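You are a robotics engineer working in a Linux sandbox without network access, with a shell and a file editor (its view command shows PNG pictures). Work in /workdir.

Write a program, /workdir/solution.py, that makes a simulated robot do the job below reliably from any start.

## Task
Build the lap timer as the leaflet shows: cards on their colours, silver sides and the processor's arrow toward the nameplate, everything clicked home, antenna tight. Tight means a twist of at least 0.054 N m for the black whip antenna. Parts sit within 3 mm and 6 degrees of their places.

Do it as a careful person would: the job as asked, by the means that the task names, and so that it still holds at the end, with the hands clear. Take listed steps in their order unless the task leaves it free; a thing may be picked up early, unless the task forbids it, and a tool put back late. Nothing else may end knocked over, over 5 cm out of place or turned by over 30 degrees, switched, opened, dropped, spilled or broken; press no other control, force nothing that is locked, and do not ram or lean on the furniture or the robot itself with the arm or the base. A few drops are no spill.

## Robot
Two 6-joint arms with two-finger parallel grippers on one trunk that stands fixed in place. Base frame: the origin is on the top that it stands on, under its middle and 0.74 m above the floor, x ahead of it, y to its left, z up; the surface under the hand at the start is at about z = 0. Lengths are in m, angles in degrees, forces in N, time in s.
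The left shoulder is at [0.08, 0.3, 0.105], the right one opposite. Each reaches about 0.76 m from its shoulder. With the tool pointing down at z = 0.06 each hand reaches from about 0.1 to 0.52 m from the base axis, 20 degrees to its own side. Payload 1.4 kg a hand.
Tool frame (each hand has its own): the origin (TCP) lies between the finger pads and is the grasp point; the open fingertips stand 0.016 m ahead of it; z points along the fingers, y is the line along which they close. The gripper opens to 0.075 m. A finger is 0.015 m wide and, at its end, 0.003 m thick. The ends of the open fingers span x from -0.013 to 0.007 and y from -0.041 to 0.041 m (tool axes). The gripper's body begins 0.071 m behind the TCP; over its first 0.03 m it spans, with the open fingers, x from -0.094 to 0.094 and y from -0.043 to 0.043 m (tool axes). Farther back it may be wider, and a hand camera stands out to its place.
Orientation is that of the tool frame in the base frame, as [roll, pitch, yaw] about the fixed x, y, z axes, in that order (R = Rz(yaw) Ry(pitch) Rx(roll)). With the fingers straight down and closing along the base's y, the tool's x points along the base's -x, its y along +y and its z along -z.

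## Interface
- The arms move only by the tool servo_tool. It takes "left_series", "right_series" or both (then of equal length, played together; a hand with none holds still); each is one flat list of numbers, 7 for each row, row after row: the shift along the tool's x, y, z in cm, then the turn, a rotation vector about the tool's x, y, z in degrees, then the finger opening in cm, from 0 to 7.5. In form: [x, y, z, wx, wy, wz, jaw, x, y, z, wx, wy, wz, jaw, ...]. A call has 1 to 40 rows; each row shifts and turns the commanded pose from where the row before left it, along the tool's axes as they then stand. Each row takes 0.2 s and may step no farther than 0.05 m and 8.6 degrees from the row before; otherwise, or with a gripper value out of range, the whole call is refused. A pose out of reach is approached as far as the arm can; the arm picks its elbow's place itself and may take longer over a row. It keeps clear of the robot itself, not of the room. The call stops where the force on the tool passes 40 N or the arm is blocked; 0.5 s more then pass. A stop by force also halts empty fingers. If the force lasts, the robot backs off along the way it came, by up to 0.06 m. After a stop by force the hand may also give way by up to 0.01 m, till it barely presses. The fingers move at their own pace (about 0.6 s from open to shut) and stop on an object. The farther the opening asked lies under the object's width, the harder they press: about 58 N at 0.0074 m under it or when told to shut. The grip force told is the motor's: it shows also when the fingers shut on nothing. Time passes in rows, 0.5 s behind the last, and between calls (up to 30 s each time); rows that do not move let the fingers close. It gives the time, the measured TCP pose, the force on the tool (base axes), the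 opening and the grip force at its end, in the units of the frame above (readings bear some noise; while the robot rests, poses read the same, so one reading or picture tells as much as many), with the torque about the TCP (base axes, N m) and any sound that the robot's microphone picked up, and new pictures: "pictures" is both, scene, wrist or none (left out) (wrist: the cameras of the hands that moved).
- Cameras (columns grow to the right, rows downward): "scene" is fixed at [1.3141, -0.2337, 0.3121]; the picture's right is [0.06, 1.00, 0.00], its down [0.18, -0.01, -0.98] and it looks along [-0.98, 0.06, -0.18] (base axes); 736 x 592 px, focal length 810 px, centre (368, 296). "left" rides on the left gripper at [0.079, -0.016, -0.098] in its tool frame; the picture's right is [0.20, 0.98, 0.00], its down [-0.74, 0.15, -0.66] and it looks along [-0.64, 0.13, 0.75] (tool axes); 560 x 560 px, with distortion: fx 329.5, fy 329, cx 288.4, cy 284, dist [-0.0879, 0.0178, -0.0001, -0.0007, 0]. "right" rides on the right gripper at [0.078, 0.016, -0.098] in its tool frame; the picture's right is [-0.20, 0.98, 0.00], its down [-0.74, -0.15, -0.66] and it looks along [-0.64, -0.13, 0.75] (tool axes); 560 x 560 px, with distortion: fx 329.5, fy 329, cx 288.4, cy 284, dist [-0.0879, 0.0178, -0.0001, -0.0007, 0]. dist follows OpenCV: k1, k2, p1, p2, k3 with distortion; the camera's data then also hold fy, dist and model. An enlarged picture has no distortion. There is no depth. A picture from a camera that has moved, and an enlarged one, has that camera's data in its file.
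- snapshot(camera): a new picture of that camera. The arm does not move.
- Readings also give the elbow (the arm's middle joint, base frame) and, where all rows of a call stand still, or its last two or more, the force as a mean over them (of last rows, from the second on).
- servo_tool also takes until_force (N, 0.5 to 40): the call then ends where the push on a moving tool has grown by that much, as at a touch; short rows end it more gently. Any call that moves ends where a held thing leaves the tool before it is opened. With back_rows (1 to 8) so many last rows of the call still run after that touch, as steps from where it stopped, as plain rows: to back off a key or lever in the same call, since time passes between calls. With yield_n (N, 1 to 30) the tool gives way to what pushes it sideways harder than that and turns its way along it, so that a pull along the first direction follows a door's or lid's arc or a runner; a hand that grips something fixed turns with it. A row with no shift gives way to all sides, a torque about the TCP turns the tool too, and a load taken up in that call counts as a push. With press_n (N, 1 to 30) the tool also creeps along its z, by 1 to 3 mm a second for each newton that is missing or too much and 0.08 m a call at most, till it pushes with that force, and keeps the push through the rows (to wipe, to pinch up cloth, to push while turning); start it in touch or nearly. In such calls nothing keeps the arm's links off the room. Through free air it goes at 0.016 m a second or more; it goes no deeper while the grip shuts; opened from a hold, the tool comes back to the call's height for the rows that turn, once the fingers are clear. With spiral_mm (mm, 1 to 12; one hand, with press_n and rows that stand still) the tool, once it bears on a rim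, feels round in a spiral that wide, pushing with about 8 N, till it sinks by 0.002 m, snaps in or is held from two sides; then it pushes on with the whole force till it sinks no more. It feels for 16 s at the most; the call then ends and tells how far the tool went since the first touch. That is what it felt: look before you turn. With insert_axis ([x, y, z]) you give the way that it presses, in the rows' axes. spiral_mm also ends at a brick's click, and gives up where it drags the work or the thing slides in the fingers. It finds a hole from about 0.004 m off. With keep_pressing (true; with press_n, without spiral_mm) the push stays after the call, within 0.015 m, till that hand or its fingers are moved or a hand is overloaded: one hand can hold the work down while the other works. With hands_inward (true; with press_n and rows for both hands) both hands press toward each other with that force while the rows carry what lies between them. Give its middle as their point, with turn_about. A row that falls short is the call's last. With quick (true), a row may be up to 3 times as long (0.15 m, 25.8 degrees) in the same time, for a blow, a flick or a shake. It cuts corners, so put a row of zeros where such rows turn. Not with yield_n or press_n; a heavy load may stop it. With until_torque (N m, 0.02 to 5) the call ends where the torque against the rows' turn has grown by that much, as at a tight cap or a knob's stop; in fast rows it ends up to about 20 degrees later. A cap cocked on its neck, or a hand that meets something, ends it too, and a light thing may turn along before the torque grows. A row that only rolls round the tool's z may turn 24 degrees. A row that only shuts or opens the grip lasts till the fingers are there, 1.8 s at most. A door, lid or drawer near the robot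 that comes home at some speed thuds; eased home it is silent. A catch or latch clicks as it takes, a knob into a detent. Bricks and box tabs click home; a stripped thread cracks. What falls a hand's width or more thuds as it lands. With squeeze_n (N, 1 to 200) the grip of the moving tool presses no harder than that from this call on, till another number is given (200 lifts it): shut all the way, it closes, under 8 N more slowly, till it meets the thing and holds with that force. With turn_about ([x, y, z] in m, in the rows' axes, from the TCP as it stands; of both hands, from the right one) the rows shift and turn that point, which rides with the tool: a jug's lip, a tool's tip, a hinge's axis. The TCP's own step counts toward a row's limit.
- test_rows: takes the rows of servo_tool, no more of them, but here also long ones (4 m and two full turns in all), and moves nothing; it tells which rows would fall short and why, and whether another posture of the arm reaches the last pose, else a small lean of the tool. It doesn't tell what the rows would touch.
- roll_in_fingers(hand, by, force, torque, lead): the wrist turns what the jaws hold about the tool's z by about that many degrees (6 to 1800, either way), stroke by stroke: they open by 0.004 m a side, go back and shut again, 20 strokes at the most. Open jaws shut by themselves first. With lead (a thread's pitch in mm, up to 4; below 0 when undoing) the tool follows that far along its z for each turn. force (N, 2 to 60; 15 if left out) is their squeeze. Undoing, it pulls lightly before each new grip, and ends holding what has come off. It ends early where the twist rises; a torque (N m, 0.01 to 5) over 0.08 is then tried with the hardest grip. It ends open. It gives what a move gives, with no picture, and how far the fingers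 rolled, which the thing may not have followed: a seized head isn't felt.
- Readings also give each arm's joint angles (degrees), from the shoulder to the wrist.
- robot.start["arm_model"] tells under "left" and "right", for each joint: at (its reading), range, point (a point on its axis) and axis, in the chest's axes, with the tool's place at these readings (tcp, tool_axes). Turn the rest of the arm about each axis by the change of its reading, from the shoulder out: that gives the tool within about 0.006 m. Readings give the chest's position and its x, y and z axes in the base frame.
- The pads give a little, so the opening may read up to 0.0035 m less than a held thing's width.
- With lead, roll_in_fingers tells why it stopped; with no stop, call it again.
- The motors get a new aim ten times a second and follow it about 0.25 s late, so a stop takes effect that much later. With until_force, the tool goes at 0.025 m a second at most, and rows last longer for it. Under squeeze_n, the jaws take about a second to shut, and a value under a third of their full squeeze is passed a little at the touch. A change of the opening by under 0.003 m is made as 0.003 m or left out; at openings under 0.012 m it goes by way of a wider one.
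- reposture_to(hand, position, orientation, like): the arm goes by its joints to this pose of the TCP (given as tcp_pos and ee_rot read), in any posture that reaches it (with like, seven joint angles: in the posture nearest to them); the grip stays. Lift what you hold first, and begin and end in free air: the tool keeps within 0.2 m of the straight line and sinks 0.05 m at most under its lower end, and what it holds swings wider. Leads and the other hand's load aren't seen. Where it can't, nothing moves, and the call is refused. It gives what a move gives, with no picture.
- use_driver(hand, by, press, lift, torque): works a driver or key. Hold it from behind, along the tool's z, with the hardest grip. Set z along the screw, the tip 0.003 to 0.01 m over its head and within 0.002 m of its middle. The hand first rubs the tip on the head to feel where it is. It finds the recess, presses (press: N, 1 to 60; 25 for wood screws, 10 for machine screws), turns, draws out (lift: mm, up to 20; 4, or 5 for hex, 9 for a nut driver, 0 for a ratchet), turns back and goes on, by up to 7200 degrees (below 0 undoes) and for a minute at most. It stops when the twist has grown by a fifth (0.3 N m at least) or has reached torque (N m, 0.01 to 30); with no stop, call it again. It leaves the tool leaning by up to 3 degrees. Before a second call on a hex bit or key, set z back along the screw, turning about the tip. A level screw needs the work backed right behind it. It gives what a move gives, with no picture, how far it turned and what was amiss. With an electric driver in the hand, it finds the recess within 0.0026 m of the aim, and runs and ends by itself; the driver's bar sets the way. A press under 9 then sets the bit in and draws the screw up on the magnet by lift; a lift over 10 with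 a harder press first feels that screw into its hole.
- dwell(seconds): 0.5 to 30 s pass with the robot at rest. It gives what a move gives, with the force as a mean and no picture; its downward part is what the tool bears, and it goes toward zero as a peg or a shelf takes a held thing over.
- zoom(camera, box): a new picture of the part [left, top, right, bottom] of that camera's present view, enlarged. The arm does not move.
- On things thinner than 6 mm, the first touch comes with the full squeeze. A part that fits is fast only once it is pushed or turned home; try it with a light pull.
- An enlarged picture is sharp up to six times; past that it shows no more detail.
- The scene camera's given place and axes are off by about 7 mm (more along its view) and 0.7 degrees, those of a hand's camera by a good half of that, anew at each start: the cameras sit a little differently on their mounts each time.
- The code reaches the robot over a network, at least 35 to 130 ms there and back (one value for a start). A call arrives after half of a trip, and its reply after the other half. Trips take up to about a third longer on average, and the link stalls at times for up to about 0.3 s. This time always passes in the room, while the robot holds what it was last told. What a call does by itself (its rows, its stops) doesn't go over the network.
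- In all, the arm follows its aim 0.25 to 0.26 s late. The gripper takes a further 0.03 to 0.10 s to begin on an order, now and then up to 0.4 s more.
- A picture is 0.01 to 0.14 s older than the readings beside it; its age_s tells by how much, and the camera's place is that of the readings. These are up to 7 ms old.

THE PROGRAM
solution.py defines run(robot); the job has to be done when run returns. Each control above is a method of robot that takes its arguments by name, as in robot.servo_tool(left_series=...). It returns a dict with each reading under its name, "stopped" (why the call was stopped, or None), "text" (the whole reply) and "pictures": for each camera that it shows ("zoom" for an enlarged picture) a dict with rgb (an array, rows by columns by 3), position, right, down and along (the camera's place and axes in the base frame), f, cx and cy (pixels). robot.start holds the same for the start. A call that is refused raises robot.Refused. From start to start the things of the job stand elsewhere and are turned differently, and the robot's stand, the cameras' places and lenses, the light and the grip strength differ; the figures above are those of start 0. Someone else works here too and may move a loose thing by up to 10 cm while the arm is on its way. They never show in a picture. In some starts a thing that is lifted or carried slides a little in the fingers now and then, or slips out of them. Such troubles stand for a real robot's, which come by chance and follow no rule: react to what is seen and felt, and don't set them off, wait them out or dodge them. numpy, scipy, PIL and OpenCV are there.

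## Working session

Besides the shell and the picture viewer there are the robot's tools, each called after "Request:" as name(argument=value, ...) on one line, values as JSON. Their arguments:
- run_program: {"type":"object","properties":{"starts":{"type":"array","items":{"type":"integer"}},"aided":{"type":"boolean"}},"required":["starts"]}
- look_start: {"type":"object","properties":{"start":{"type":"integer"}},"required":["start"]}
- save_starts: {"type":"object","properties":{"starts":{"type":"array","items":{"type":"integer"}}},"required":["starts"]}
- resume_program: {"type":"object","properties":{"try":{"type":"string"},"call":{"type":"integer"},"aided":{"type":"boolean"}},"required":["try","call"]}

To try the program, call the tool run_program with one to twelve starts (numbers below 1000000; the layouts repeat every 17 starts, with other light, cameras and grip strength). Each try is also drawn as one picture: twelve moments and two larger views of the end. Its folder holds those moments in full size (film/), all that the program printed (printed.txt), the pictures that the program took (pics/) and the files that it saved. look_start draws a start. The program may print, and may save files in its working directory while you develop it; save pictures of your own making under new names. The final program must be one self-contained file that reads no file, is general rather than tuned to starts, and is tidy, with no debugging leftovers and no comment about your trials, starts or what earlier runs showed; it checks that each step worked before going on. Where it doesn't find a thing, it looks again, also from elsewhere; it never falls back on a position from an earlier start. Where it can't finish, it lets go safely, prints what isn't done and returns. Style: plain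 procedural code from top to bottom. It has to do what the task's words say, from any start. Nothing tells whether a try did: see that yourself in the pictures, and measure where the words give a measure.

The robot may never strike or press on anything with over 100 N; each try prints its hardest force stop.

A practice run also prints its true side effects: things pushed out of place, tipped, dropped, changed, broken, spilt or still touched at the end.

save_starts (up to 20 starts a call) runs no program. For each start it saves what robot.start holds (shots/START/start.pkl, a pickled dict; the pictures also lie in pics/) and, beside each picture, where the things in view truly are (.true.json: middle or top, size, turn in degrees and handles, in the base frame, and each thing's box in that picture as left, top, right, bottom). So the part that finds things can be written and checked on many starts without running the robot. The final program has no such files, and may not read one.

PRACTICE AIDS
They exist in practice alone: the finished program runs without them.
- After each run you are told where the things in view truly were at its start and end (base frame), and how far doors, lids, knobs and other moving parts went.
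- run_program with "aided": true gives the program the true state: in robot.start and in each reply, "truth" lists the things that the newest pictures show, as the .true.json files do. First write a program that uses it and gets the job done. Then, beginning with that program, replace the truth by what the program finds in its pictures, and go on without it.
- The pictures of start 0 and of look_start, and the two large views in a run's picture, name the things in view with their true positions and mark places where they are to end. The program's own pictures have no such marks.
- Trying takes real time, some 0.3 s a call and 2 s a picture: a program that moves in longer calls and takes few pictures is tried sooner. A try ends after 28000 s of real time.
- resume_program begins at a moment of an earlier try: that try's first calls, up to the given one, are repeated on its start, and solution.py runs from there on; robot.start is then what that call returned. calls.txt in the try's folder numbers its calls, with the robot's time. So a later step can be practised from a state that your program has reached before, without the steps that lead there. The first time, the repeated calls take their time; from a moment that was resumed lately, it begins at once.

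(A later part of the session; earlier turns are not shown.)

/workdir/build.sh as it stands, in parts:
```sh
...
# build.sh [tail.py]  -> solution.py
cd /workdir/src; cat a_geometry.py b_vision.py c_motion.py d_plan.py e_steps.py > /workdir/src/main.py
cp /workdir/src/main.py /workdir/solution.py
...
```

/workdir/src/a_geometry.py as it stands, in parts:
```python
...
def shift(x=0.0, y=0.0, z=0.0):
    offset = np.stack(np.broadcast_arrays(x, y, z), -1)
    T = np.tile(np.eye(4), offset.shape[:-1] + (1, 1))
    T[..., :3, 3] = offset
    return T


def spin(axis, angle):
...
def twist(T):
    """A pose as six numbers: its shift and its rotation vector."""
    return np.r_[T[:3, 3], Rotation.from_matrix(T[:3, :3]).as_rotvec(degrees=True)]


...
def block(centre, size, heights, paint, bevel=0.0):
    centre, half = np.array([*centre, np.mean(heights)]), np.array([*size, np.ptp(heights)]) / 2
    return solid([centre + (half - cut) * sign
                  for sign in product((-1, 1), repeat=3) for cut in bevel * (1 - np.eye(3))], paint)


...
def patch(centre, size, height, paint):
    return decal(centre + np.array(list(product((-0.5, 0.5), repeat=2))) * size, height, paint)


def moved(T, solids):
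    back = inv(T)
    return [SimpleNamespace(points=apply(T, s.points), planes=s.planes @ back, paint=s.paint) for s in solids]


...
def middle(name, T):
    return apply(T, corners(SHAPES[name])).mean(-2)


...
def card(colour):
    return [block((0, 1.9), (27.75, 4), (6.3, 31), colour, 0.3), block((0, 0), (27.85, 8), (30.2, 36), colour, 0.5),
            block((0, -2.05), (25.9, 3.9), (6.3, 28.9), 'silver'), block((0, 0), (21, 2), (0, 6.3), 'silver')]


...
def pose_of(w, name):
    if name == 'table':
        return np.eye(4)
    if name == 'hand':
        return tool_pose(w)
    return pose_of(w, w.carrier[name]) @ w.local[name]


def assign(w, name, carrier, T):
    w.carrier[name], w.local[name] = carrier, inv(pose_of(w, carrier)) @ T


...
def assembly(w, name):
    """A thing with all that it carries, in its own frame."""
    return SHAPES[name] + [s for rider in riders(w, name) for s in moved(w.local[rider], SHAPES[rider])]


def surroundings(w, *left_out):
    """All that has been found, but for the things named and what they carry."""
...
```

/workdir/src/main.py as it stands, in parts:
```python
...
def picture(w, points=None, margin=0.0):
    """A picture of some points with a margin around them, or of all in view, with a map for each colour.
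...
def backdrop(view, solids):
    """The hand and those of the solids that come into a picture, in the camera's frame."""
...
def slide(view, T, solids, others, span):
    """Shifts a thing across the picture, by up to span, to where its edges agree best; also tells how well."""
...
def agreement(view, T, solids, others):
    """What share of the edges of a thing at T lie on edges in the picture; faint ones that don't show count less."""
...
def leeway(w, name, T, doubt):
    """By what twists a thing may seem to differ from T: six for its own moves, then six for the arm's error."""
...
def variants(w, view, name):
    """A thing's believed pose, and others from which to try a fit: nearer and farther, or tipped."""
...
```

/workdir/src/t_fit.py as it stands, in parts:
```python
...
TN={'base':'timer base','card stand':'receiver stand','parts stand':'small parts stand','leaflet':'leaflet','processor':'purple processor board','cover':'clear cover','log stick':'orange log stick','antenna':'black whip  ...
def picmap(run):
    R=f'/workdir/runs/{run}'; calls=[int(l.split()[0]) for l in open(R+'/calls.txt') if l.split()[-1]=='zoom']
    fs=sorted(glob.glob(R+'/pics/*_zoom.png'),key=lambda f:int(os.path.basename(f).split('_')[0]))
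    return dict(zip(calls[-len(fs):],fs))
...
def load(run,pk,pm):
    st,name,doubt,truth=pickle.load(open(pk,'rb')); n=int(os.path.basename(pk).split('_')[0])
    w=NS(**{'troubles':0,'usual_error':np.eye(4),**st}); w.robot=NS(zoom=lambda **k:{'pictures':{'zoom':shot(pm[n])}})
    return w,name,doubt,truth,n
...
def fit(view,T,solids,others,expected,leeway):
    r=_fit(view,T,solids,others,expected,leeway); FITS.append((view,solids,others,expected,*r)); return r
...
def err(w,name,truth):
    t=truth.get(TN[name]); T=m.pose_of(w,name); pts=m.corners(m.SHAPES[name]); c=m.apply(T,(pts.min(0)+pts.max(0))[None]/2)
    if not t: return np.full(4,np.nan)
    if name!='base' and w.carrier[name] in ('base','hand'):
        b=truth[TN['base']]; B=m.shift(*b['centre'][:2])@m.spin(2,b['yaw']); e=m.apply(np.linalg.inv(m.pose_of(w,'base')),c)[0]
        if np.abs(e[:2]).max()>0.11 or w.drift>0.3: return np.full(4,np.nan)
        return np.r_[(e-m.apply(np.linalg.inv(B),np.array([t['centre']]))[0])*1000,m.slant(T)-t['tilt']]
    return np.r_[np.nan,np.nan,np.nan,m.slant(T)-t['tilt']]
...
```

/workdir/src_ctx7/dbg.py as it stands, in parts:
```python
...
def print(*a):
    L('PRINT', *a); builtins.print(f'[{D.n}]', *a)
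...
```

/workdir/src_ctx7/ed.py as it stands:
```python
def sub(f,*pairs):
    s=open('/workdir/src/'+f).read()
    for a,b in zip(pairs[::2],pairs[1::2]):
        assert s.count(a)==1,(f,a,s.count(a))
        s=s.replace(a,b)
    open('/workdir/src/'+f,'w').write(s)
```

```bash
cd /workdir/src; (OMP_NUM_THREADS=1 timeout 400 python3 t_card.py 0,1,2,3 034_start64) ; python3 - <<'EOF'
import pickle,numpy as np
np.set_printoptions(precision=2,suppress=True,linewidth=220)
for f in ('81','64'):
  for run,n,r in sorted(pickle.load(open(f'/tmp/card_034_start{f}.pkl','rb')),key=lambda x:x[1])[::1 if f=='81' else 2]:
    if r[1]: print(n,*(f"| {r[2+6*i]:4.1f} {r[3+6*i]:4.1f} {r[4+6*i]:4.1f} {r[5+6*i]:4.1f} q{r[6+6*i]:.2f} f{r[7+6*i]:.2f}" for i in range(4)))
EOF
```

```text
117 | -0.6  7.1  3.0  2.6 q0.49 f0.80 | -1.0  6.1  2.4  4.4 q0.61 f0.76 | -0.6  6.2  2.7  4.5 q0.61 f0.77 | -1.0  6.3  2.6  4.5 q0.58 f0.68
123 | -0.1  0.4  2.2 -4.2 q0.90 f0.85 |  0.0  0.6  2.0 -3.9 q0.82 f0.76 | -0.0  0.3  2.3 -4.2 q0.87 f0.80 | -0.0  0.2  2.4 -4.2 q0.77 f0.59
125 | -0.6  0.1  1.6 -1.7 q0.83 f0.81 | -0.4  0.3  1.4 -1.7 q0.81 f0.73 | -0.5  0.2  1.4 -1.7 q0.75 f0.78 | -0.4  0.3  1.3 -1.6 q0.78 f0.58
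127 | -0.6 -0.3  1.6 -1.6 q0.78 f0.81 | -0.4 -0.2  1.5 -1.5 q0.73 f0.76 | -0.6 -0.3  1.6 -1.6 q0.72 f0.78 | -0.3  0.3  1.0 -1.9 q0.72 f0.59
129 |  0.2 -0.3  1.5 -1.1 q0.78 f0.81 |  0.3 -0.1  1.3 -1.1 q0.70 f0.77 |  0.2 -0.3  1.5 -1.1 q0.72 f0.76 |  0.3  0.1  1.2 -1.7 q0.60 f0.60
131 |  0.1  0.6  0.8 -4.0 q0.75 f0.78 |  0.0 -0.1  1.1 -2.5 q0.62 f0.74 |  0.1  0.5  0.9 -4.0 q0.74 f0.75 |  0.1 -0.0  1.1 -2.5 q0.60 f0.60
133 |  0.1  0.1  1.4 -3.3 q0.65 f0.80 |  0.1 -0.1  1.4 -2.5 q0.64 f0.74 |  0.2  0.6  1.1 -4.1 q0.75 f0.77 |  0.1 -0.1  1.4 -2.5 q0.61 f0.59
135 | -0.2  0.6  1.0 -3.4 q0.75 f0.80 | -0.4 -0.1  1.3 -1.7 q0.63 f0.73 | -0.2  0.6  0.9 -3.4 q0.72 f0.75 | -0.4 -0.2  1.3 -1.7 q0.60 f0.56
168 |  0.5 -0.2  0.2 -0.2 q0.89 f0.84 |  0.5 -0.2  0.2 -0.2 q0.81 f0.75 |  0.5 -0.2  0.2 -0.2 q0.87 f0.77 |  0.5 -0.2  0.2 -0.2 q0.75 f0.57
170 |  0.8  0.4  0.0 -0.8 q0.78 f0.75 |  0.8  0.4  0.0 -0.8 q0.79 f0.71 |  0.8  0.3  0.0 -0.8 q0.76 f0.69 |  0.9  0.4  0.0 -0.5 q0.78 f0.57
172 |  0.4  0.5 -1.0  0.6 q0.82 f0.78 |  0.5  0.7 -1.1  0.1 q0.89 f0.72 |  0.4  0.5 -1.0  0.5 q0.80 f0.75 |  0.6  0.8 -1.2  0.2 q0.83 f0.59
174 |  0.3  0.7 -0.5 -0.3 q0.72 f0.78 |  0.3  0.3  0.0 -0.0 q0.78 f0.73 |  0.3  0.7 -0.5 -0.2 q0.72 f0.74 |  0.4  1.1 -0.9 -0.7 q0.78 f0.59
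176 |  0.5  0.6 -1.0 -0.4 q0.71 f0.77 |  0.5  0.5 -0.9 -0.4 q0.77 f0.73 |  0.5  0.5 -1.0 -0.4 q0.69 f0.72 |  0.6  0.7 -1.1 -0.6 q0.74 f0.58
178 |  0.3  1.0 -0.9 -0.5 q0.68 f0.78 |  0.2 -0.0  0.4 -0.1 q0.74 f0.74 |  0.3  0.9 -0.8 -0.5 q0.65 f0.75 |  0.3  1.0 -0.8 -0.6 q0.77 f0.58
180 |  0.0 -0.7  0.8  0.5 q0.70 f0.77 |  0.4 -0.6  0.9  1.2 q0.78 f0.73 |  0.5 -0.1  0.5  1.6 q0.58 f0.71 |  0.5  0.3 -0.3  0.4 q0.76 f0.58
204 | -0.5  5.1  3.3  0.7 q0.55 f0.73 | -0.2  5.0  3.3  0.5 q0.54 f0.69 | -0.3  5.1  3.2  0.7 q0.54 f0.70 | -0.2  5.1  3.3  0.5 q0.47 f0.57
211 | -0.5 -2.7  3.2  1.6 q0.81 f0.78 | -0.5 -2.8  3.2  1.7 q0.74 f0.70 | -0.5 -2.7  3.1  1.6 q0.76 f0.71 | -0.5 -2.8  3.2  1.6 q0.62 f0.59
213 | -0.7 -2.0  3.5 -1.7 q0.62 f0.67 | -0.7 -2.1  3.7 -1.7 q0.57 f0.61 | -0.7 -2.1  3.6 -1.7 q0.59 f0.62 | -0.7 -2.1  3.6 -1.7 q0.52 f0.47
215 | -0.7 -0.6  2.0 -0.4 q0.63 f0.73 | -0.8 -0.6  2.1 -0.4 q0.53 f0.63 | -0.7 -0.7  2.1 -0.4 q0.63 f0.68 | -0.8 -0.7  2.2 -0.4 q0.52 f0.49
332 |  2.5  2.0 -0.5 -0.1 q0.66 f0.80 |  2.3  2.3  0.8 -0.2 q0.75 f0.68 |  2.4  2.2  0.1 -0.1 q0.72 f0.71 |  3.2  3.0  5.3  0.3 q0.61 f0.69
334 |  2.8  1.7 -1.7  0.1 q0.62 f0.85 |  2.8  1.7 -1.6  0.1 q0.56 f0.85 |  2.5  2.1 -0.2  0.4 q0.66 f0.85 |  2.7  1.8 -1.4  0.1 q0.57 f0.85
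407 |  nan  nan  nan  nan q0.44 f0.68 |  2.2 -0.3  1.6  3.6 q0.61 f0.69 |  2.5 -0.1  1.6  2.6 q0.52 f0.66 |  2.2 -0.6  1.0  2.4 q0.50 f0.58
414 |  0.6  0.3  0.2  0.0 q0.92 f0.85 |  0.9  1.2 -0.8  0.6 q0.91 f0.80 |  0.6  0.3  0.2  0.0 q0.87 f0.81 |  0.9  1.2 -0.8  0.6 q0.85 f0.63
416 | -0.3  0.5  1.3 -0.7 q0.73 f0.71 |  0.0  1.2  0.5 -0.3 q0.79 f0.70 | -0.3  0.5  1.3 -0.7 q0.69 f0.60 |  0.3  2.1 -0.5  0.4 q0.77 f0.56
418 | -0.4  0.2  1.8 -0.8 q0.75 f0.76 |  0.3  1.8  0.0  0.2 q0.71 f0.70 | -0.4  0.1  1.8 -0.8 q0.70 f0.68 |  0.3  1.8 -0.0  0.3 q0.65 f0.56
420 | -0.3  1.4  1.0  1.6 q0.64 f0.75 | -0.2  1.3  0.3 -0.8 q0.70 f0.67 | -0.2  1.3  1.0  1.6 q0.66 f0.71 | -0.2  1.3  0.3 -0.8 q0.67 f0.54
422 | -0.6  0.4  1.7  1.9 q0.75 f0.76 | -0.2  0.9  1.0  1.6 q0.65 f0.70 | -0.5  0.4  1.6  1.8 q0.71 f0.72 | -0.1  1.0  0.9  1.6 q0.62 f0.56
424 | -0.6  0.7  1.9  3.0 q0.67 f0.70 | -0.6  0.6  1.2  0.1 q0.72 f0.66 | -0.6  0.5  2.0  3.0 q0.66 f0.65 | -0.3  1.1  0.6  0.9 q0.64 f0.52
426 | -0.9  0.6  1.9  0.4 q0.72 f0.75 | -0.4  1.8  0.5  0.2 q0.76 f0.69 | -0.9  0.5  2.0  0.4 q0.68 f0.70 | -0.4  1.8  0.6  1.0 q0.66 f0.55
98 | -0.0  2.8 -1.3  1.8 q0.69 f0.86 | -0.0  2.8 -1.3  1.8 q0.62 f0.75 | -0.0  2.8 -1.3  1.8 q0.67 f0.79 | -0.0  2.8 -1.3  1.9 q0.54 f0.62
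106 | -0.2  1.0  0.1  0.8 q0.86 f0.81 | -0.1  1.1  0.1  0.5 q0.84 f0.75 | -0.1  1.5 -0.3  0.2 q0.80 f0.72 | -0.1  1.3 -0.2  0.3 q0.79 f0.59
110 |  0.4  0.8 -0.2 -0.6 q0.62 f0.79 |  0.5  1.3 -0.8 -0.6 q0.72 f0.73 |  0.4  0.9 -0.4 -0.7 q0.64 f0.77 |  0.5  1.3 -0.8 -0.6 q0.69 f0.58
114 | -0.7  0.1 -1.1  0.6 q0.57 f0.79 | -0.7  0.1 -0.6  0.4 q0.71 f0.71 | -0.7  0.1 -0.6  0.2 q0.62 f0.77 | -0.7  0.1 -0.6  0.4 q0.70 f0.57
201 |  0.5  0.7 -0.5 -0.5 q0.63 f0.57 |  0.5  0.7 -0.5 -0.5 q0.64 f0.56 |  0.5  0.8 -0.4 -0.5 q0.65 f0.59 |  0.5  0.8 -0.5 -0.5 q0.64 f0.55
243 |  0.3 -4.1  5.1 -1.5 q0.84 f0.82 |  0.3 -4.1  5.1 -1.5 q0.76 f0.73 |  0.3 -4.1  5.1 -1.4 q0.81 f0.75 |  0.3 -4.1  5.1 -1.4 q0.65 f0.59
247 | -0.4 -3.1  2.7 -1.9 q0.59 f0.77 | -0.4 -2.5  2.3 -1.0 q0.58 f0.73 | -0.4 -2.3  2.2 -0.5 q0.59 f0.76 | -0.4 -2.4  2.2 -1.0 q0.56 f0.59
251 | -0.8 -3.4  3.0 -1.7 q0.75 f0.81 | -0.8 -2.8  2.7 -0.6 q0.52 f0.72 | -0.8 -3.5  3.0 -1.7 q0.65 f0.78 | -0.8 -2.7  2.5 -0.7 q0.52 f0.57
281 |  0.3  3.4  2.1 -0.2 q0.76 f0.78 |  0.3  3.4  2.1 -0.2 q0.69 f0.71 |  0.3  3.4  2.1 -0.2 q0.72 f0.72 |  0.3  3.4  2.1 -0.2 q0.60 f0.56
290 | -1.3 -2.2  1.9  1.7 q0.69 f0.77 | -0.2 -0.4  0.0  0.5 q0.69 f0.70 | -0.3  0.4 -0.8  0.2 q0.66 f0.70 | -0.2  0.2 -0.6  0.1 q0.63 f0.55
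294 | -0.3 -0.8  1.4  0.7 q0.65 f0.79 | -0.3 -0.7  1.3  0.7 q0.65 f0.74 | -0.3 -1.0  1.5  0.7 q0.67 f0.76 | -0.3 -0.9  1.4  0.7 q0.62 f0.59
298 |  0.2 -2.2  2.0 -1.6 q0.71 f0.74 |  0.1 -1.5  1.6 -0.6 q0.54 f0.71 |  0.2 -2.2  1.9 -1.5 q0.61 f0.73 |  0.2 -1.2  1.3 -0.8 q0.56 f0.56
302 |  0.2 -2.4  2.7 -1.6 q0.72 f0.76 |  0.2 -1.8  2.4 -0.9 q0.54 f0.75 |  0.2 -2.4  2.7 -1.6 q0.63 f0.73 |  0.2 -1.5  2.0 -1.0 q0.56 f0.59
306 | -0.1 -2.7  1.8 -1.5 q0.67 f0.72 | -0.2 -2.0  1.4 -1.0 q0.53 f0.68 | -0.1 -2.7  1.8 -1.6 q0.58 f0.70 | -0.2 -1.8  1.2 -1.0 q0.53 f0.53
310 | -0.5 -2.9  2.1 -1.3 q0.66 f0.78 | -0.6 -2.3  1.7 -0.4 q0.56 f0.74 | -0.5 -1.8  1.5  0.7 q0.68 f0.77 | -0.5 -1.3  1.1  1.3 q0.58 f0.59
318 | -0.6 -2.8  3.0 -1.3 q0.72 f0.75 | -0.6 -2.7  2.9 -1.3 q0.70 f0.71 | -0.6 -2.8  3.0 -1.3 q0.66 f0.73 | -0.5 -1.1  1.0 -1.4 q0.74 f0.56
322 | -0.4 -0.8  1.9  0.7 q0.69 f0.77 | -0.4 -0.6  1.6  0.6 q0.67 f0.74 | -0.4 -1.0  2.0  0.7 q0.69 f0.76 | -0.4 -0.7  1.6  0.6 q0.65 f0.59
326 | -0.4 -3.2  2.3 -2.7 q0.67 f0.71 | -0.5 -2.3  1.7 -3.6 q0.51 f0.68 | -0.4 -1.6  1.4 -2.2 q0.67 f0.71 | -0.4 -2.0  1.4 -3.7 q0.54 f0.55
330 | -0.1 -2.7  3.0 -1.8 q0.72 f0.77 | -0.2 -2.1  2.8 -0.7 q0.53 f0.74 | -0.1 -2.7  3.0 -1.8 q0.63 f0.76 | -0.2 -1.7  2.4 -0.9 q0.55 f0.60
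334 | -0.1 -2.8  3.1 -1.8 q0.73 f0.76 | -0.1 -0.6  0.7 -0.3 q0.69 f0.74 | -0.1 -2.9  3.1 -1.8 q0.64 f0.75 | -0.1 -0.2  0.4  0.2 q0.69 f0.59
338 | -0.2 -2.6  3.3 -2.5 q0.72 f0.76 | -0.3 -1.9  2.9 -2.1 q0.53 f0.74 | -0.2 -2.6  3.3 -2.5 q0.62 f0.75 | -0.2 -1.6  2.6 -2.0 q0.57 f0.59
347 |  0.0 -4.0  2.3 -1.5 q0.69 f0.76 | -0.6 -4.0  2.2 -1.7 q0.55 f0.70 |  0.0 -4.0  2.2 -1.5 q0.60 f0.74 | -0.6 -4.0  2.2 -1.7 q0.47 f0.54
371 | -1.6 -2.5  2.2 -1.2 q0.68 f0.76 | -0.6  0.5 -0.8 -0.6 q0.65 f0.68 | -0.7  0.2 -0.6 -0.8 q0.65 f0.68 | -0.6  0.7 -1.1 -0.4 q0.65 f0.54
375 | -0.1 -3.3  2.2 -1.6 q0.71 f0.76 | -0.1 -2.4  1.6 -0.6 q0.55 f0.75 | -0.1 -3.3  2.1 -1.6 q0.63 f0.74 | -0.1 -2.2  1.4 -0.7 q0.55 f0.60
379 | -0.1 -3.1  2.6 -1.6 q0.71 f0.76 | -0.0 -0.6  0.0  0.4 q0.72 f0.74 | -0.1 -3.1  2.6 -1.6 q0.61 f0.74 | -0.1 -1.7  1.5 -1.1 q0.57 f0.59
383 | -0.1 -3.2  2.7 -1.7 q0.70 f0.78 | -0.0 -0.8  0.2  0.1 q0.68 f0.72 | -0.1 -3.2  2.7 -1.6 q0.61 f0.78 | -0.1 -1.8  1.6 -1.0 q0.57 f0.59
387 |  0.1 -3.0  2.5 -2.6 q0.70 f0.77 |  0.0 -2.0  1.9 -2.0 q0.57 f0.72 |  0.0 -3.0  2.5 -2.6 q0.62 f0.76 |  0.0 -1.7  1.6 -2.1 q0.58 f0.58
391 |  0.1 -3.1  2.6 -1.7 q0.70 f0.79 |  0.1 -0.6  0.1  0.2 q0.72 f0.71 |  0.0 -3.1  2.5 -1.7 q0.61 f0.78 |  0.1 -1.2  0.9 -1.8 q0.70 f0.57
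399 | -1.2 -2.4  2.8 -1.4 q0.63 f0.75 | -0.4 -0.2  0.6 -1.0 q0.54 f0.70 | -0.5 -0.5  0.8 -1.2 q0.66 f0.68 | -0.1  0.8 -0.5 -0.2 q0.59 f0.53
```

```bash
cd /workdir; python3 - <<'EOF'
import cv2,numpy as np,glob
fs=[glob.glob(f'runs/034_start{s}/v{n:04d}_*card*.jpg')[-1] for s,n in ((64,94),(64,98),(64,281),(81,204),(81,211),(64,243))]
ims=[cv2.imread(f) for f in fs]; print([i.shape for i in ims])
cv2.imwrite('pics/m.png',np.vstack([np.hstack(ims[:3]),np.hstack(ims[3:])]))
EOF
```

```text
[(560, 560, 3), (560, 560, 3), (560, 560, 3), (560, 560, 3), (560, 560, 3), (560, 560, 3)]
```

View /workdir/pics/m.png

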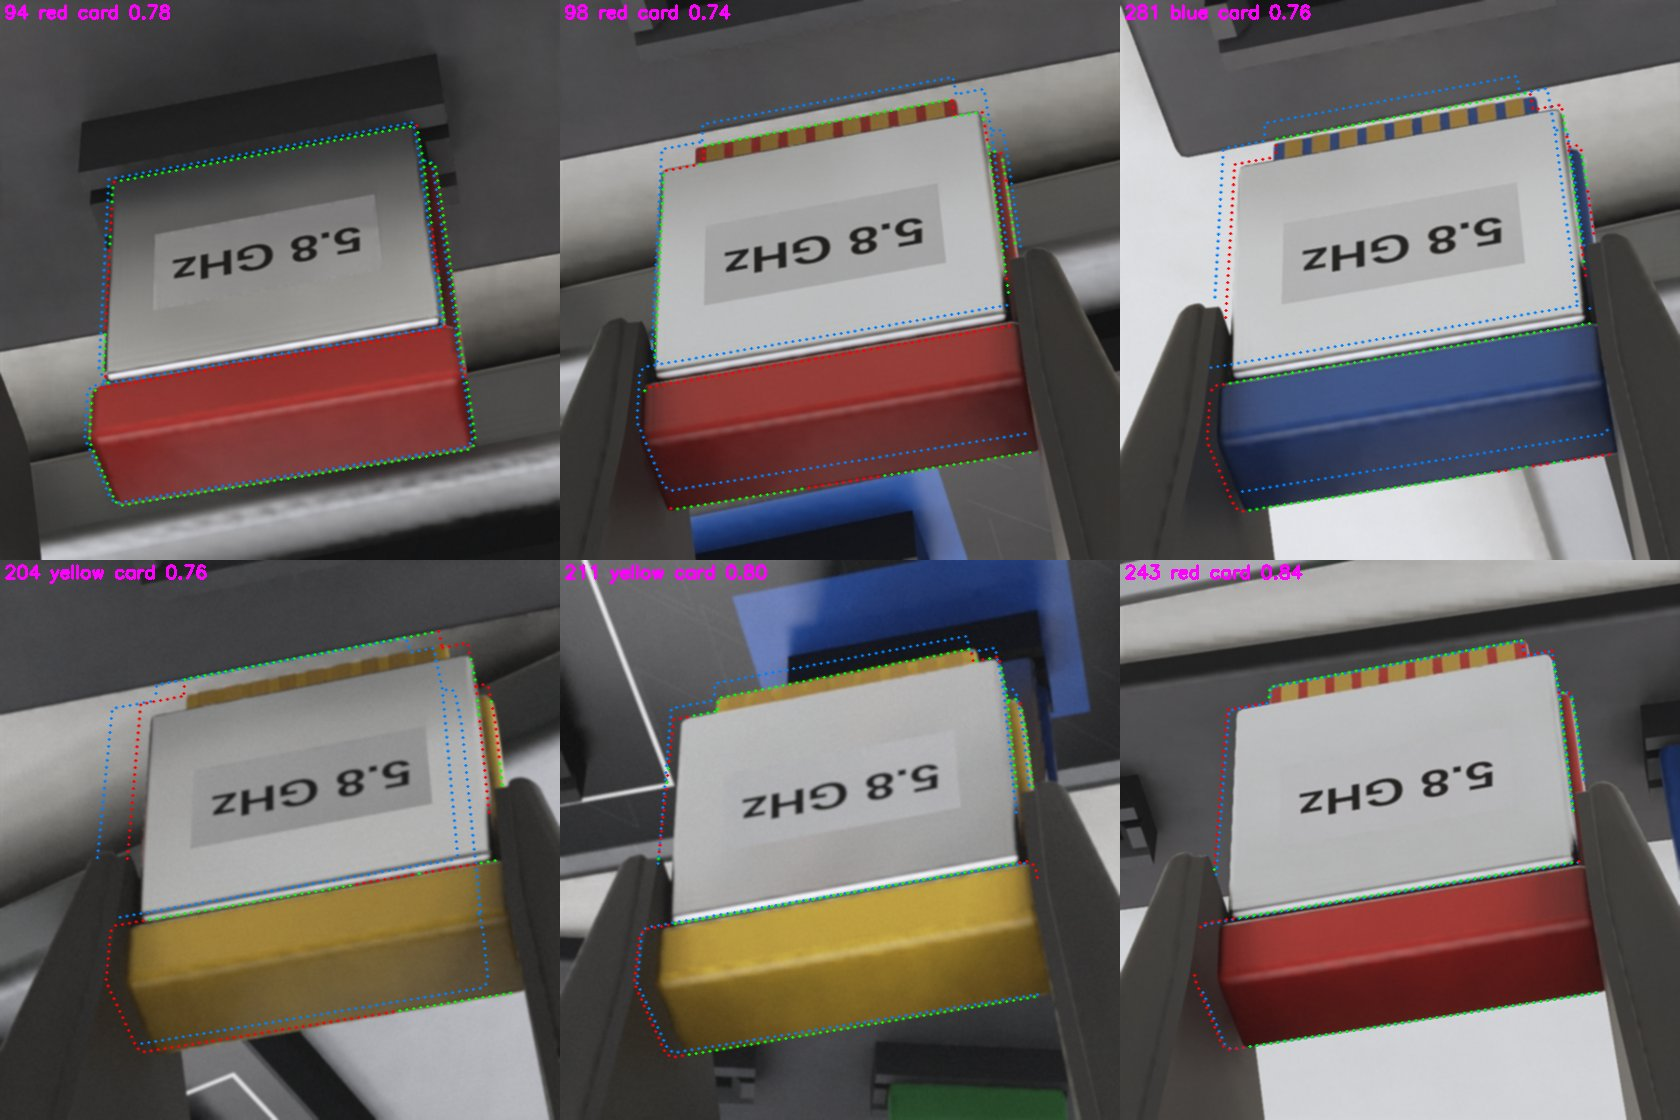

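```bash
cd /workdir/src; cp -r /workdir/src /workdir/src_ctx8; PYTHONPATH=. python3 - <<'EOF'
from ed import sub
sub('a_geometry.py',"""            block((0, -2.05), (25.9, 3.9), (6.3, 28.9), 'silver'), block((0, 0), (21, 2), (0, 6.3), 'silver')]
""","""            block((0, -2.05), (25.9, 3.9), (6.3, 28.9), 'silver'), block((0, 0), (21, 2), (0, 6.3), 'silver'),
            *moved(spin(X, 90), [patch((0, 18.5), (18, 9), 4, 'white'), patch((0, 19), (15, 3.1), 4.06, 'black')])]
""")
EOF
cd ..; ./build.sh dbg.py; cd src; cat > t_hand.py <<'EOF'
"""candidate fits for in-hand measurements: t_hand.py run -> /tmp/hand_run.pkl"""
import sys,glob,pickle,os,numpy as np,cv2
cv2.setNumThreads(1)
import t_fit as F, main as m
def job(run):
    pm=F.picmap(run); out=[]
    for pk in sorted(glob.glob(f'/workdir/runs/{run}/st/*.pkl')):
        b=os.path.basename(pk).split('_')[1]
        if b[0]=='f' or b[:4] in ('base','leaf','part') or b.startswith('card st'): continue
        w,name,doubt,truth,n=F.load(run,pk,pm)
        if w.carrier[name]!='hand' or w.drift>0.3 or np.isnan(F.err(w,name,truth)[0]): continue
        wide='card' in name and w.width>0.02
        if not wide and hash(n*7)%5>(0 if 'card' in name else 1): continue
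        view=m.picture(w); L=w.local[name]; T=m.pose_of(w,name); solids=m.assembly(w,name); others=m.backdrop(view,m.surroundings(w,name))
        lee=m.leeway(w,name,T,0.0015); R={}
        def rec(k,seen,q):
            m.assign(w,name,'hand',seen); R[k]=(q,F.err(w,name,truth),m.twist(np.linalg.inv(T)@seen)); w.local[name]=L
        def near(k,start,expected,le):
            s,_=m.slide(view,start,solids,others,0.00375); rec(k,*m.fit(view,s,solids,others,s if expected is None else expected,le))
        rec('stay',T,m.agreement(view,T,solids,others)); rec('local',*m.fit(view,T,solids,others,T,lee))
        near('slide',T,T,lee); near('slide2',T,None,lee); near('loose',T,T,4*lee)
        ray=m.middle(name,T)-view.camera[:3,3]; ray/=np.linalg.norm(ray)
        for d in (-4,4): near(f'd{d}',m.shift(*ray*d/1000)@T,None,lee)
        for i,st in enumerate(m.variants(w,view,name)[1:5]):
            if wide: near(f't{i}',st,st,4*lee)
        out.append(dict(run=run,n=n,name=name,width=w.width,R=R,z=truth[F.TN[name]]['centre'][2]))
    return out
pickle.dump(job(sys.argv[1]),open(f'/tmp/hand_{sys.argv[1]}.pkl','wb'))
EOF
rm -f /tmp/hand_*; (cd ../runs; ls -d 034_* 032_*) | OMP_NUM_THREADS=1 timeout 560 xargs -P2 -I{} python3 t_hand.py {}; ls /tmp/hand_* | wc -l
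```

```text
1675 /workdir/solution.py
24
```

```bash
cd /workdir/src; cat > t_hand2.py <<'EOF'
import glob,pickle,numpy as np
np.set_printoptions(precision=2,suppress=True,linewidth=200)
S=[s for f in glob.glob('/tmp/hand_*.pkl') for s in pickle.load(open(f,'rb'))]
cls=lambda s:(s['name'].split()[-1],round(s['width']*1000))
def old(R):
    c=[(R['stay'][0]+0.06,'stay'),(R['local'][0],'local')]
    if R['local'][0]<0.75: c.append((R['slide'][0],'slide'))
    for k in ('loose','t0','t1','t2','t3'):
        if k in R and max(c)[0]<0.65: c.append((R[k][0]-0.1,k))
    return max(c)[1]
def rule(keys,stay=0.06,pen={}):
    return lambda R:max([(R['stay'][0]+stay,'stay')]+[(R[k][0]-pen.get(k[0],0),k) for k in keys if k in R])[1]
T=['t0','t1','t2','t3']
RULES={'stay':lambda R:'stay','old':old,'l+s':rule(['local','slide']),'l+s2':rule(['local','slide2']),'l+s+loose':rule(['local','slide','loose']),
 'l+s+d':rule(['local','slide','d-4','d4']),'l+s2+d':rule(['local','slide2','d-4','d4']),'l+s2+d.03':rule(['local','slide2','d-4','d4'],0.03),'l+s2+d pen':rule(['local','slide2','d-4','d4'],0.06,{'d':0.03}),'all':rule(['local','slide2','d-4','d4',*T],0.06,{'t':0.1})}
for c in sorted({cls(s) for s in S}):
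    ss=[s for s in S if cls(s)==c]; print(c,len(ss))
    if len(ss)<8: continue
    for k,r in RULES.items():
        E=np.array([s['R'][r(s['R'])][1] for s in ss]); E=E[~np.isnan(E[:,0])]; h=np.hypot(E[:,0],E[:,1])
        print(f'   {k:12s} rms',np.sqrt((E**2).mean(0)),'xy>1.5: %d >2.5: %d'%((h>1.5).sum(),(h>2.5).sum()),'q %.2f'%np.mean([s['R'][r(s['R'])][0] for s in ss]))
EOF
python3 t_hand2.py
```

```text
('antenna', 10) 58
   stay         rms [1.34 0.95 1.13 1.13] xy>1.5: 24 >2.5: 5 q 0.65
   old          rms [1.28 0.9  1.12 1.16] xy>1.5: 20 >2.5: 4 q 0.69
   l+s          rms [1.28 0.91 1.14 1.16] xy>1.5: 20 >2.5: 4 q 0.69
   l+s2         rms [1.27 0.91 1.21 1.14] xy>1.5: 20 >2.5: 4 q 0.69
   l+s+loose    rms [1.35 0.9  1.15 1.29] xy>1.5: 23 >2.5: 4 q 0.70
   l+s+d        rms [1.49 0.92 1.39 1.13] xy>1.5: 23 >2.5: 6 q 0.69
   l+s2+d       rms [1.49 0.92 1.43 1.12] xy>1.5: 23 >2.5: 6 q 0.70
   l+s2+d.03    rms [1.45 0.9  1.51 1.1 ] xy>1.5: 23 >2.5: 5 q 0.70
   l+s2+d pen   rms [1.36 0.91 1.25 1.13] xy>1.5: 22 >2.5: 5 q 0.69
   all          rms [1.49 0.92 1.43 1.12] xy>1.5: 23 >2.5: 6 q 0.70
('card', 8) 99
   stay         rms [0.5  1.08 0.43 0.44] xy>1.5: 4 >2.5: 1 q 0.72
   old          rms [0.5  1.17 0.44 0.43] xy>1.5: 4 >2.5: 1 q 0.73
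   l+s          rms [0.5  1.17 0.44 0.43] xy>1.5: 4 >2.5: 1 q 0.73
   l+s2         rms [0.5  1.17 0.44 0.43] xy>1.5: 4 >2.5: 1 q 0.73
   l+s+loose    rms [0.5  1.17 0.47 0.43] xy>1.5: 4 >2.5: 1 q 0.73
   l+s+d        rms [0.58 1.17 0.57 0.43] xy>1.5: 6 >2.5: 1 q 0.73
   l+s2+d       rms [0.58 1.17 0.57 0.43] xy>1.5: 6 >2.5: 1 q 0.73
   l+s2+d.03    rms [0.58 1.17 0.57 0.43] xy>1.5: 6 >2.5: 1 q 0.73
   l+s2+d pen   rms [0.58 1.17 0.57 0.43] xy>1.5: 6 >2.5: 1 q 0.73
   all          rms [0.58 1.17 0.57 0.43] xy>1.5: 6 >2.5: 1 q 0.73
('card', 28) 206
   stay         rms [10.62 14.22  8.64 15.65] xy>1.5: 111 >2.5: 73 q 0.58
   old          rms [10.76 14.54  8.5  14.63] xy>1.5: 87 >2.5: 54 q 0.66
   l+s          rms [10.62 14.12  8.66 15.48] xy>1.5: 109 >2.5: 67 q 0.63
   l+s2         rms [10.67 14.13  8.66 15.48] xy>1.5: 109 >2.5: 66 q 0.63
   l+s+loose    rms [10.64 14.09  8.66 15.46] xy>1.5: 78 >2.5: 50 q 0.67
   l+s+d        rms [10.61 14.14  8.5  15.44] xy>1.5: 66 >2.5: 49 q 0.67
   l+s2+d       rms [ 9.22 12.48  7.06 13.74] xy>1.5: 65 >2.5: 48 q 0.67
   l+s2+d.03    rms [ 9.22 12.48  7.06 13.72] xy>1.5: 65 >2.5: 48 q 0.68
   l+s2+d pen   rms [10.67 14.09  8.62 15.46] xy>1.5: 73 >2.5: 49 q 0.67
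   all          rms [10.76 14.57  8.34 14.62] xy>1.5: 65 >2.5: 47 q 0.68
('cover', 13) 64
   stay         rms [1.15 0.54 0.78 0.62] xy>1.5: 16 >2.5: 0 q 0.73
   old          rms [1.15 0.53 0.71 0.62] xy>1.5: 14 >2.5: 0 q 0.74
   l+s          rms [1.15 0.53 0.71 0.62] xy>1.5: 14 >2.5: 0 q 0.74
   l+s2         rms [1.15 0.53 0.7  0.62] xy>1.5: 14 >2.5: 0 q 0.74
   l+s+loose    rms [1.15 0.53 0.7  0.62] xy>1.5: 14 >2.5: 0 q 0.74
   l+s+d        rms [1.15 0.53 0.71 0.62] xy>1.5: 14 >2.5: 0 q 0.74
   l+s2+d       rms [1.15 0.53 0.7  0.62] xy>1.5: 14 >2.5: 0 q 0.74
   l+s2+d.03    rms [1.13 0.53 0.62 0.64] xy>1.5: 13 >2.5: 0 q 0.75
   l+s2+d pen   rms [1.15 0.53 0.7  0.62] xy>1.5: 14 >2.5: 0 q 0.74
   all          rms [1.15 0.53 0.7  0.62] xy>1.5: 14 >2.5: 0 q 0.74
('cover', 55) 4
('processor', 30) 30
   stay         rms [0.51 0.93 0.92 0.64] xy>1.5: 4 >2.5: 0 q 0.77
   old          rms [0.51 0.93 0.93 0.65] xy>1.5: 4 >2.5: 0 q 0.77
   l+s          rms [0.51 0.93 0.93 0.65] xy>1.5: 4 >2.5: 0 q 0.77
   l+s2         rms [0.51 0.93 0.93 0.65] xy>1.5: 4 >2.5: 0 q 0.77
   l+s+loose    rms [0.51 0.92 0.91 0.64] xy>1.5: 4 >2.5: 0 q 0.77
   l+s+d        rms [0.46 0.85 0.8  0.57] xy>1.5: 2 >2.5: 0 q 0.78
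   l+s2+d       rms [0.46 0.85 0.8  0.57] xy>1.5: 2 >2.5: 0 q 0.78
   l+s2+d.03    rms [0.46 0.88 0.76 0.58] xy>1.5: 2 >2.5: 0 q 0.78
   l+s2+d pen   rms [0.46 0.85 0.8  0.57] xy>1.5: 2 >2.5: 0 q 0.78
   all          rms [0.46 0.85 0.8  0.57] xy>1.5: 2 >2.5: 0 q 0.78
('processor', 36) 33
   stay         rms [1.03 0.44 1.   0.47] xy>1.5: 3 >2.5: 0 q 0.86
   old          rms [1.03 0.44 1.   0.47] xy>1.5: 3 >2.5: 0 q 0.86
   l+s          rms [1.03 0.44 1.   0.47] xy>1.5: 3 >2.5: 0 q 0.86
   l+s2         rms [1.03 0.44 1.   0.47] xy>1.5: 3 >2.5: 0 q 0.86
   l+s+loose    rms [0.99 0.46 0.97 0.66] xy>1.5: 3 >2.5: 0 q 0.87
   l+s+d        rms [1.02 0.44 0.98 0.44] xy>1.5: 3 >2.5: 0 q 0.86
   l+s2+d       rms [1.02 0.44 0.98 0.44] xy>1.5: 3 >2.5: 0 q 0.86
   l+s2+d.03    rms [0.99 0.44 0.98 0.48] xy>1.5: 3 >2.5: 0 q 0.86
   l+s2+d pen   rms [1.03 0.44 1.   0.47] xy>1.5: 3 >2.5: 0 q 0.86
   all          rms [1.02 0.44 0.98 0.44] xy>1.5: 3 >2.5: 0 q 0.86
('stick', 9) 58
   stay         rms [1.06 0.57 1.17 1.27] xy>1.5: 8 >2.5: 4 q 0.70
   old          rms [1.04 0.57 1.16 1.28] xy>1.5: 8 >2.5: 4 q 0.71
   l+s          rms [1.03 0.57 1.14 1.28] xy>1.5: 8 >2.5: 3 q 0.71
   l+s2         rms [1.02 0.57 1.14 1.28] xy>1.5: 8 >2.5: 3 q 0.71
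   l+s+loose    rms [1.   0.56 1.12 1.29] xy>1.5: 8 >2.5: 3 q 0.72
   l+s+d        rms [1.02 0.56 1.2  1.27] xy>1.5: 8 >2.5: 3 q 0.71
   l+s2+d       rms [1.02 0.56 1.2  1.27] xy>1.5: 8 >2.5: 3 q 0.71
   l+s2+d.03    rms [1.08 0.55 1.38 1.27] xy>1.5: 11 >2.5: 3 q 0.72
   l+s2+d pen   rms [0.98 0.56 1.08 1.28] xy>1.5: 7 >2.5: 3 q 0.71
   all          rms [1.02 0.56 1.2  1.27] xy>1.5: 8 >2.5: 3 q 0.71
('stick', 18) 4
```

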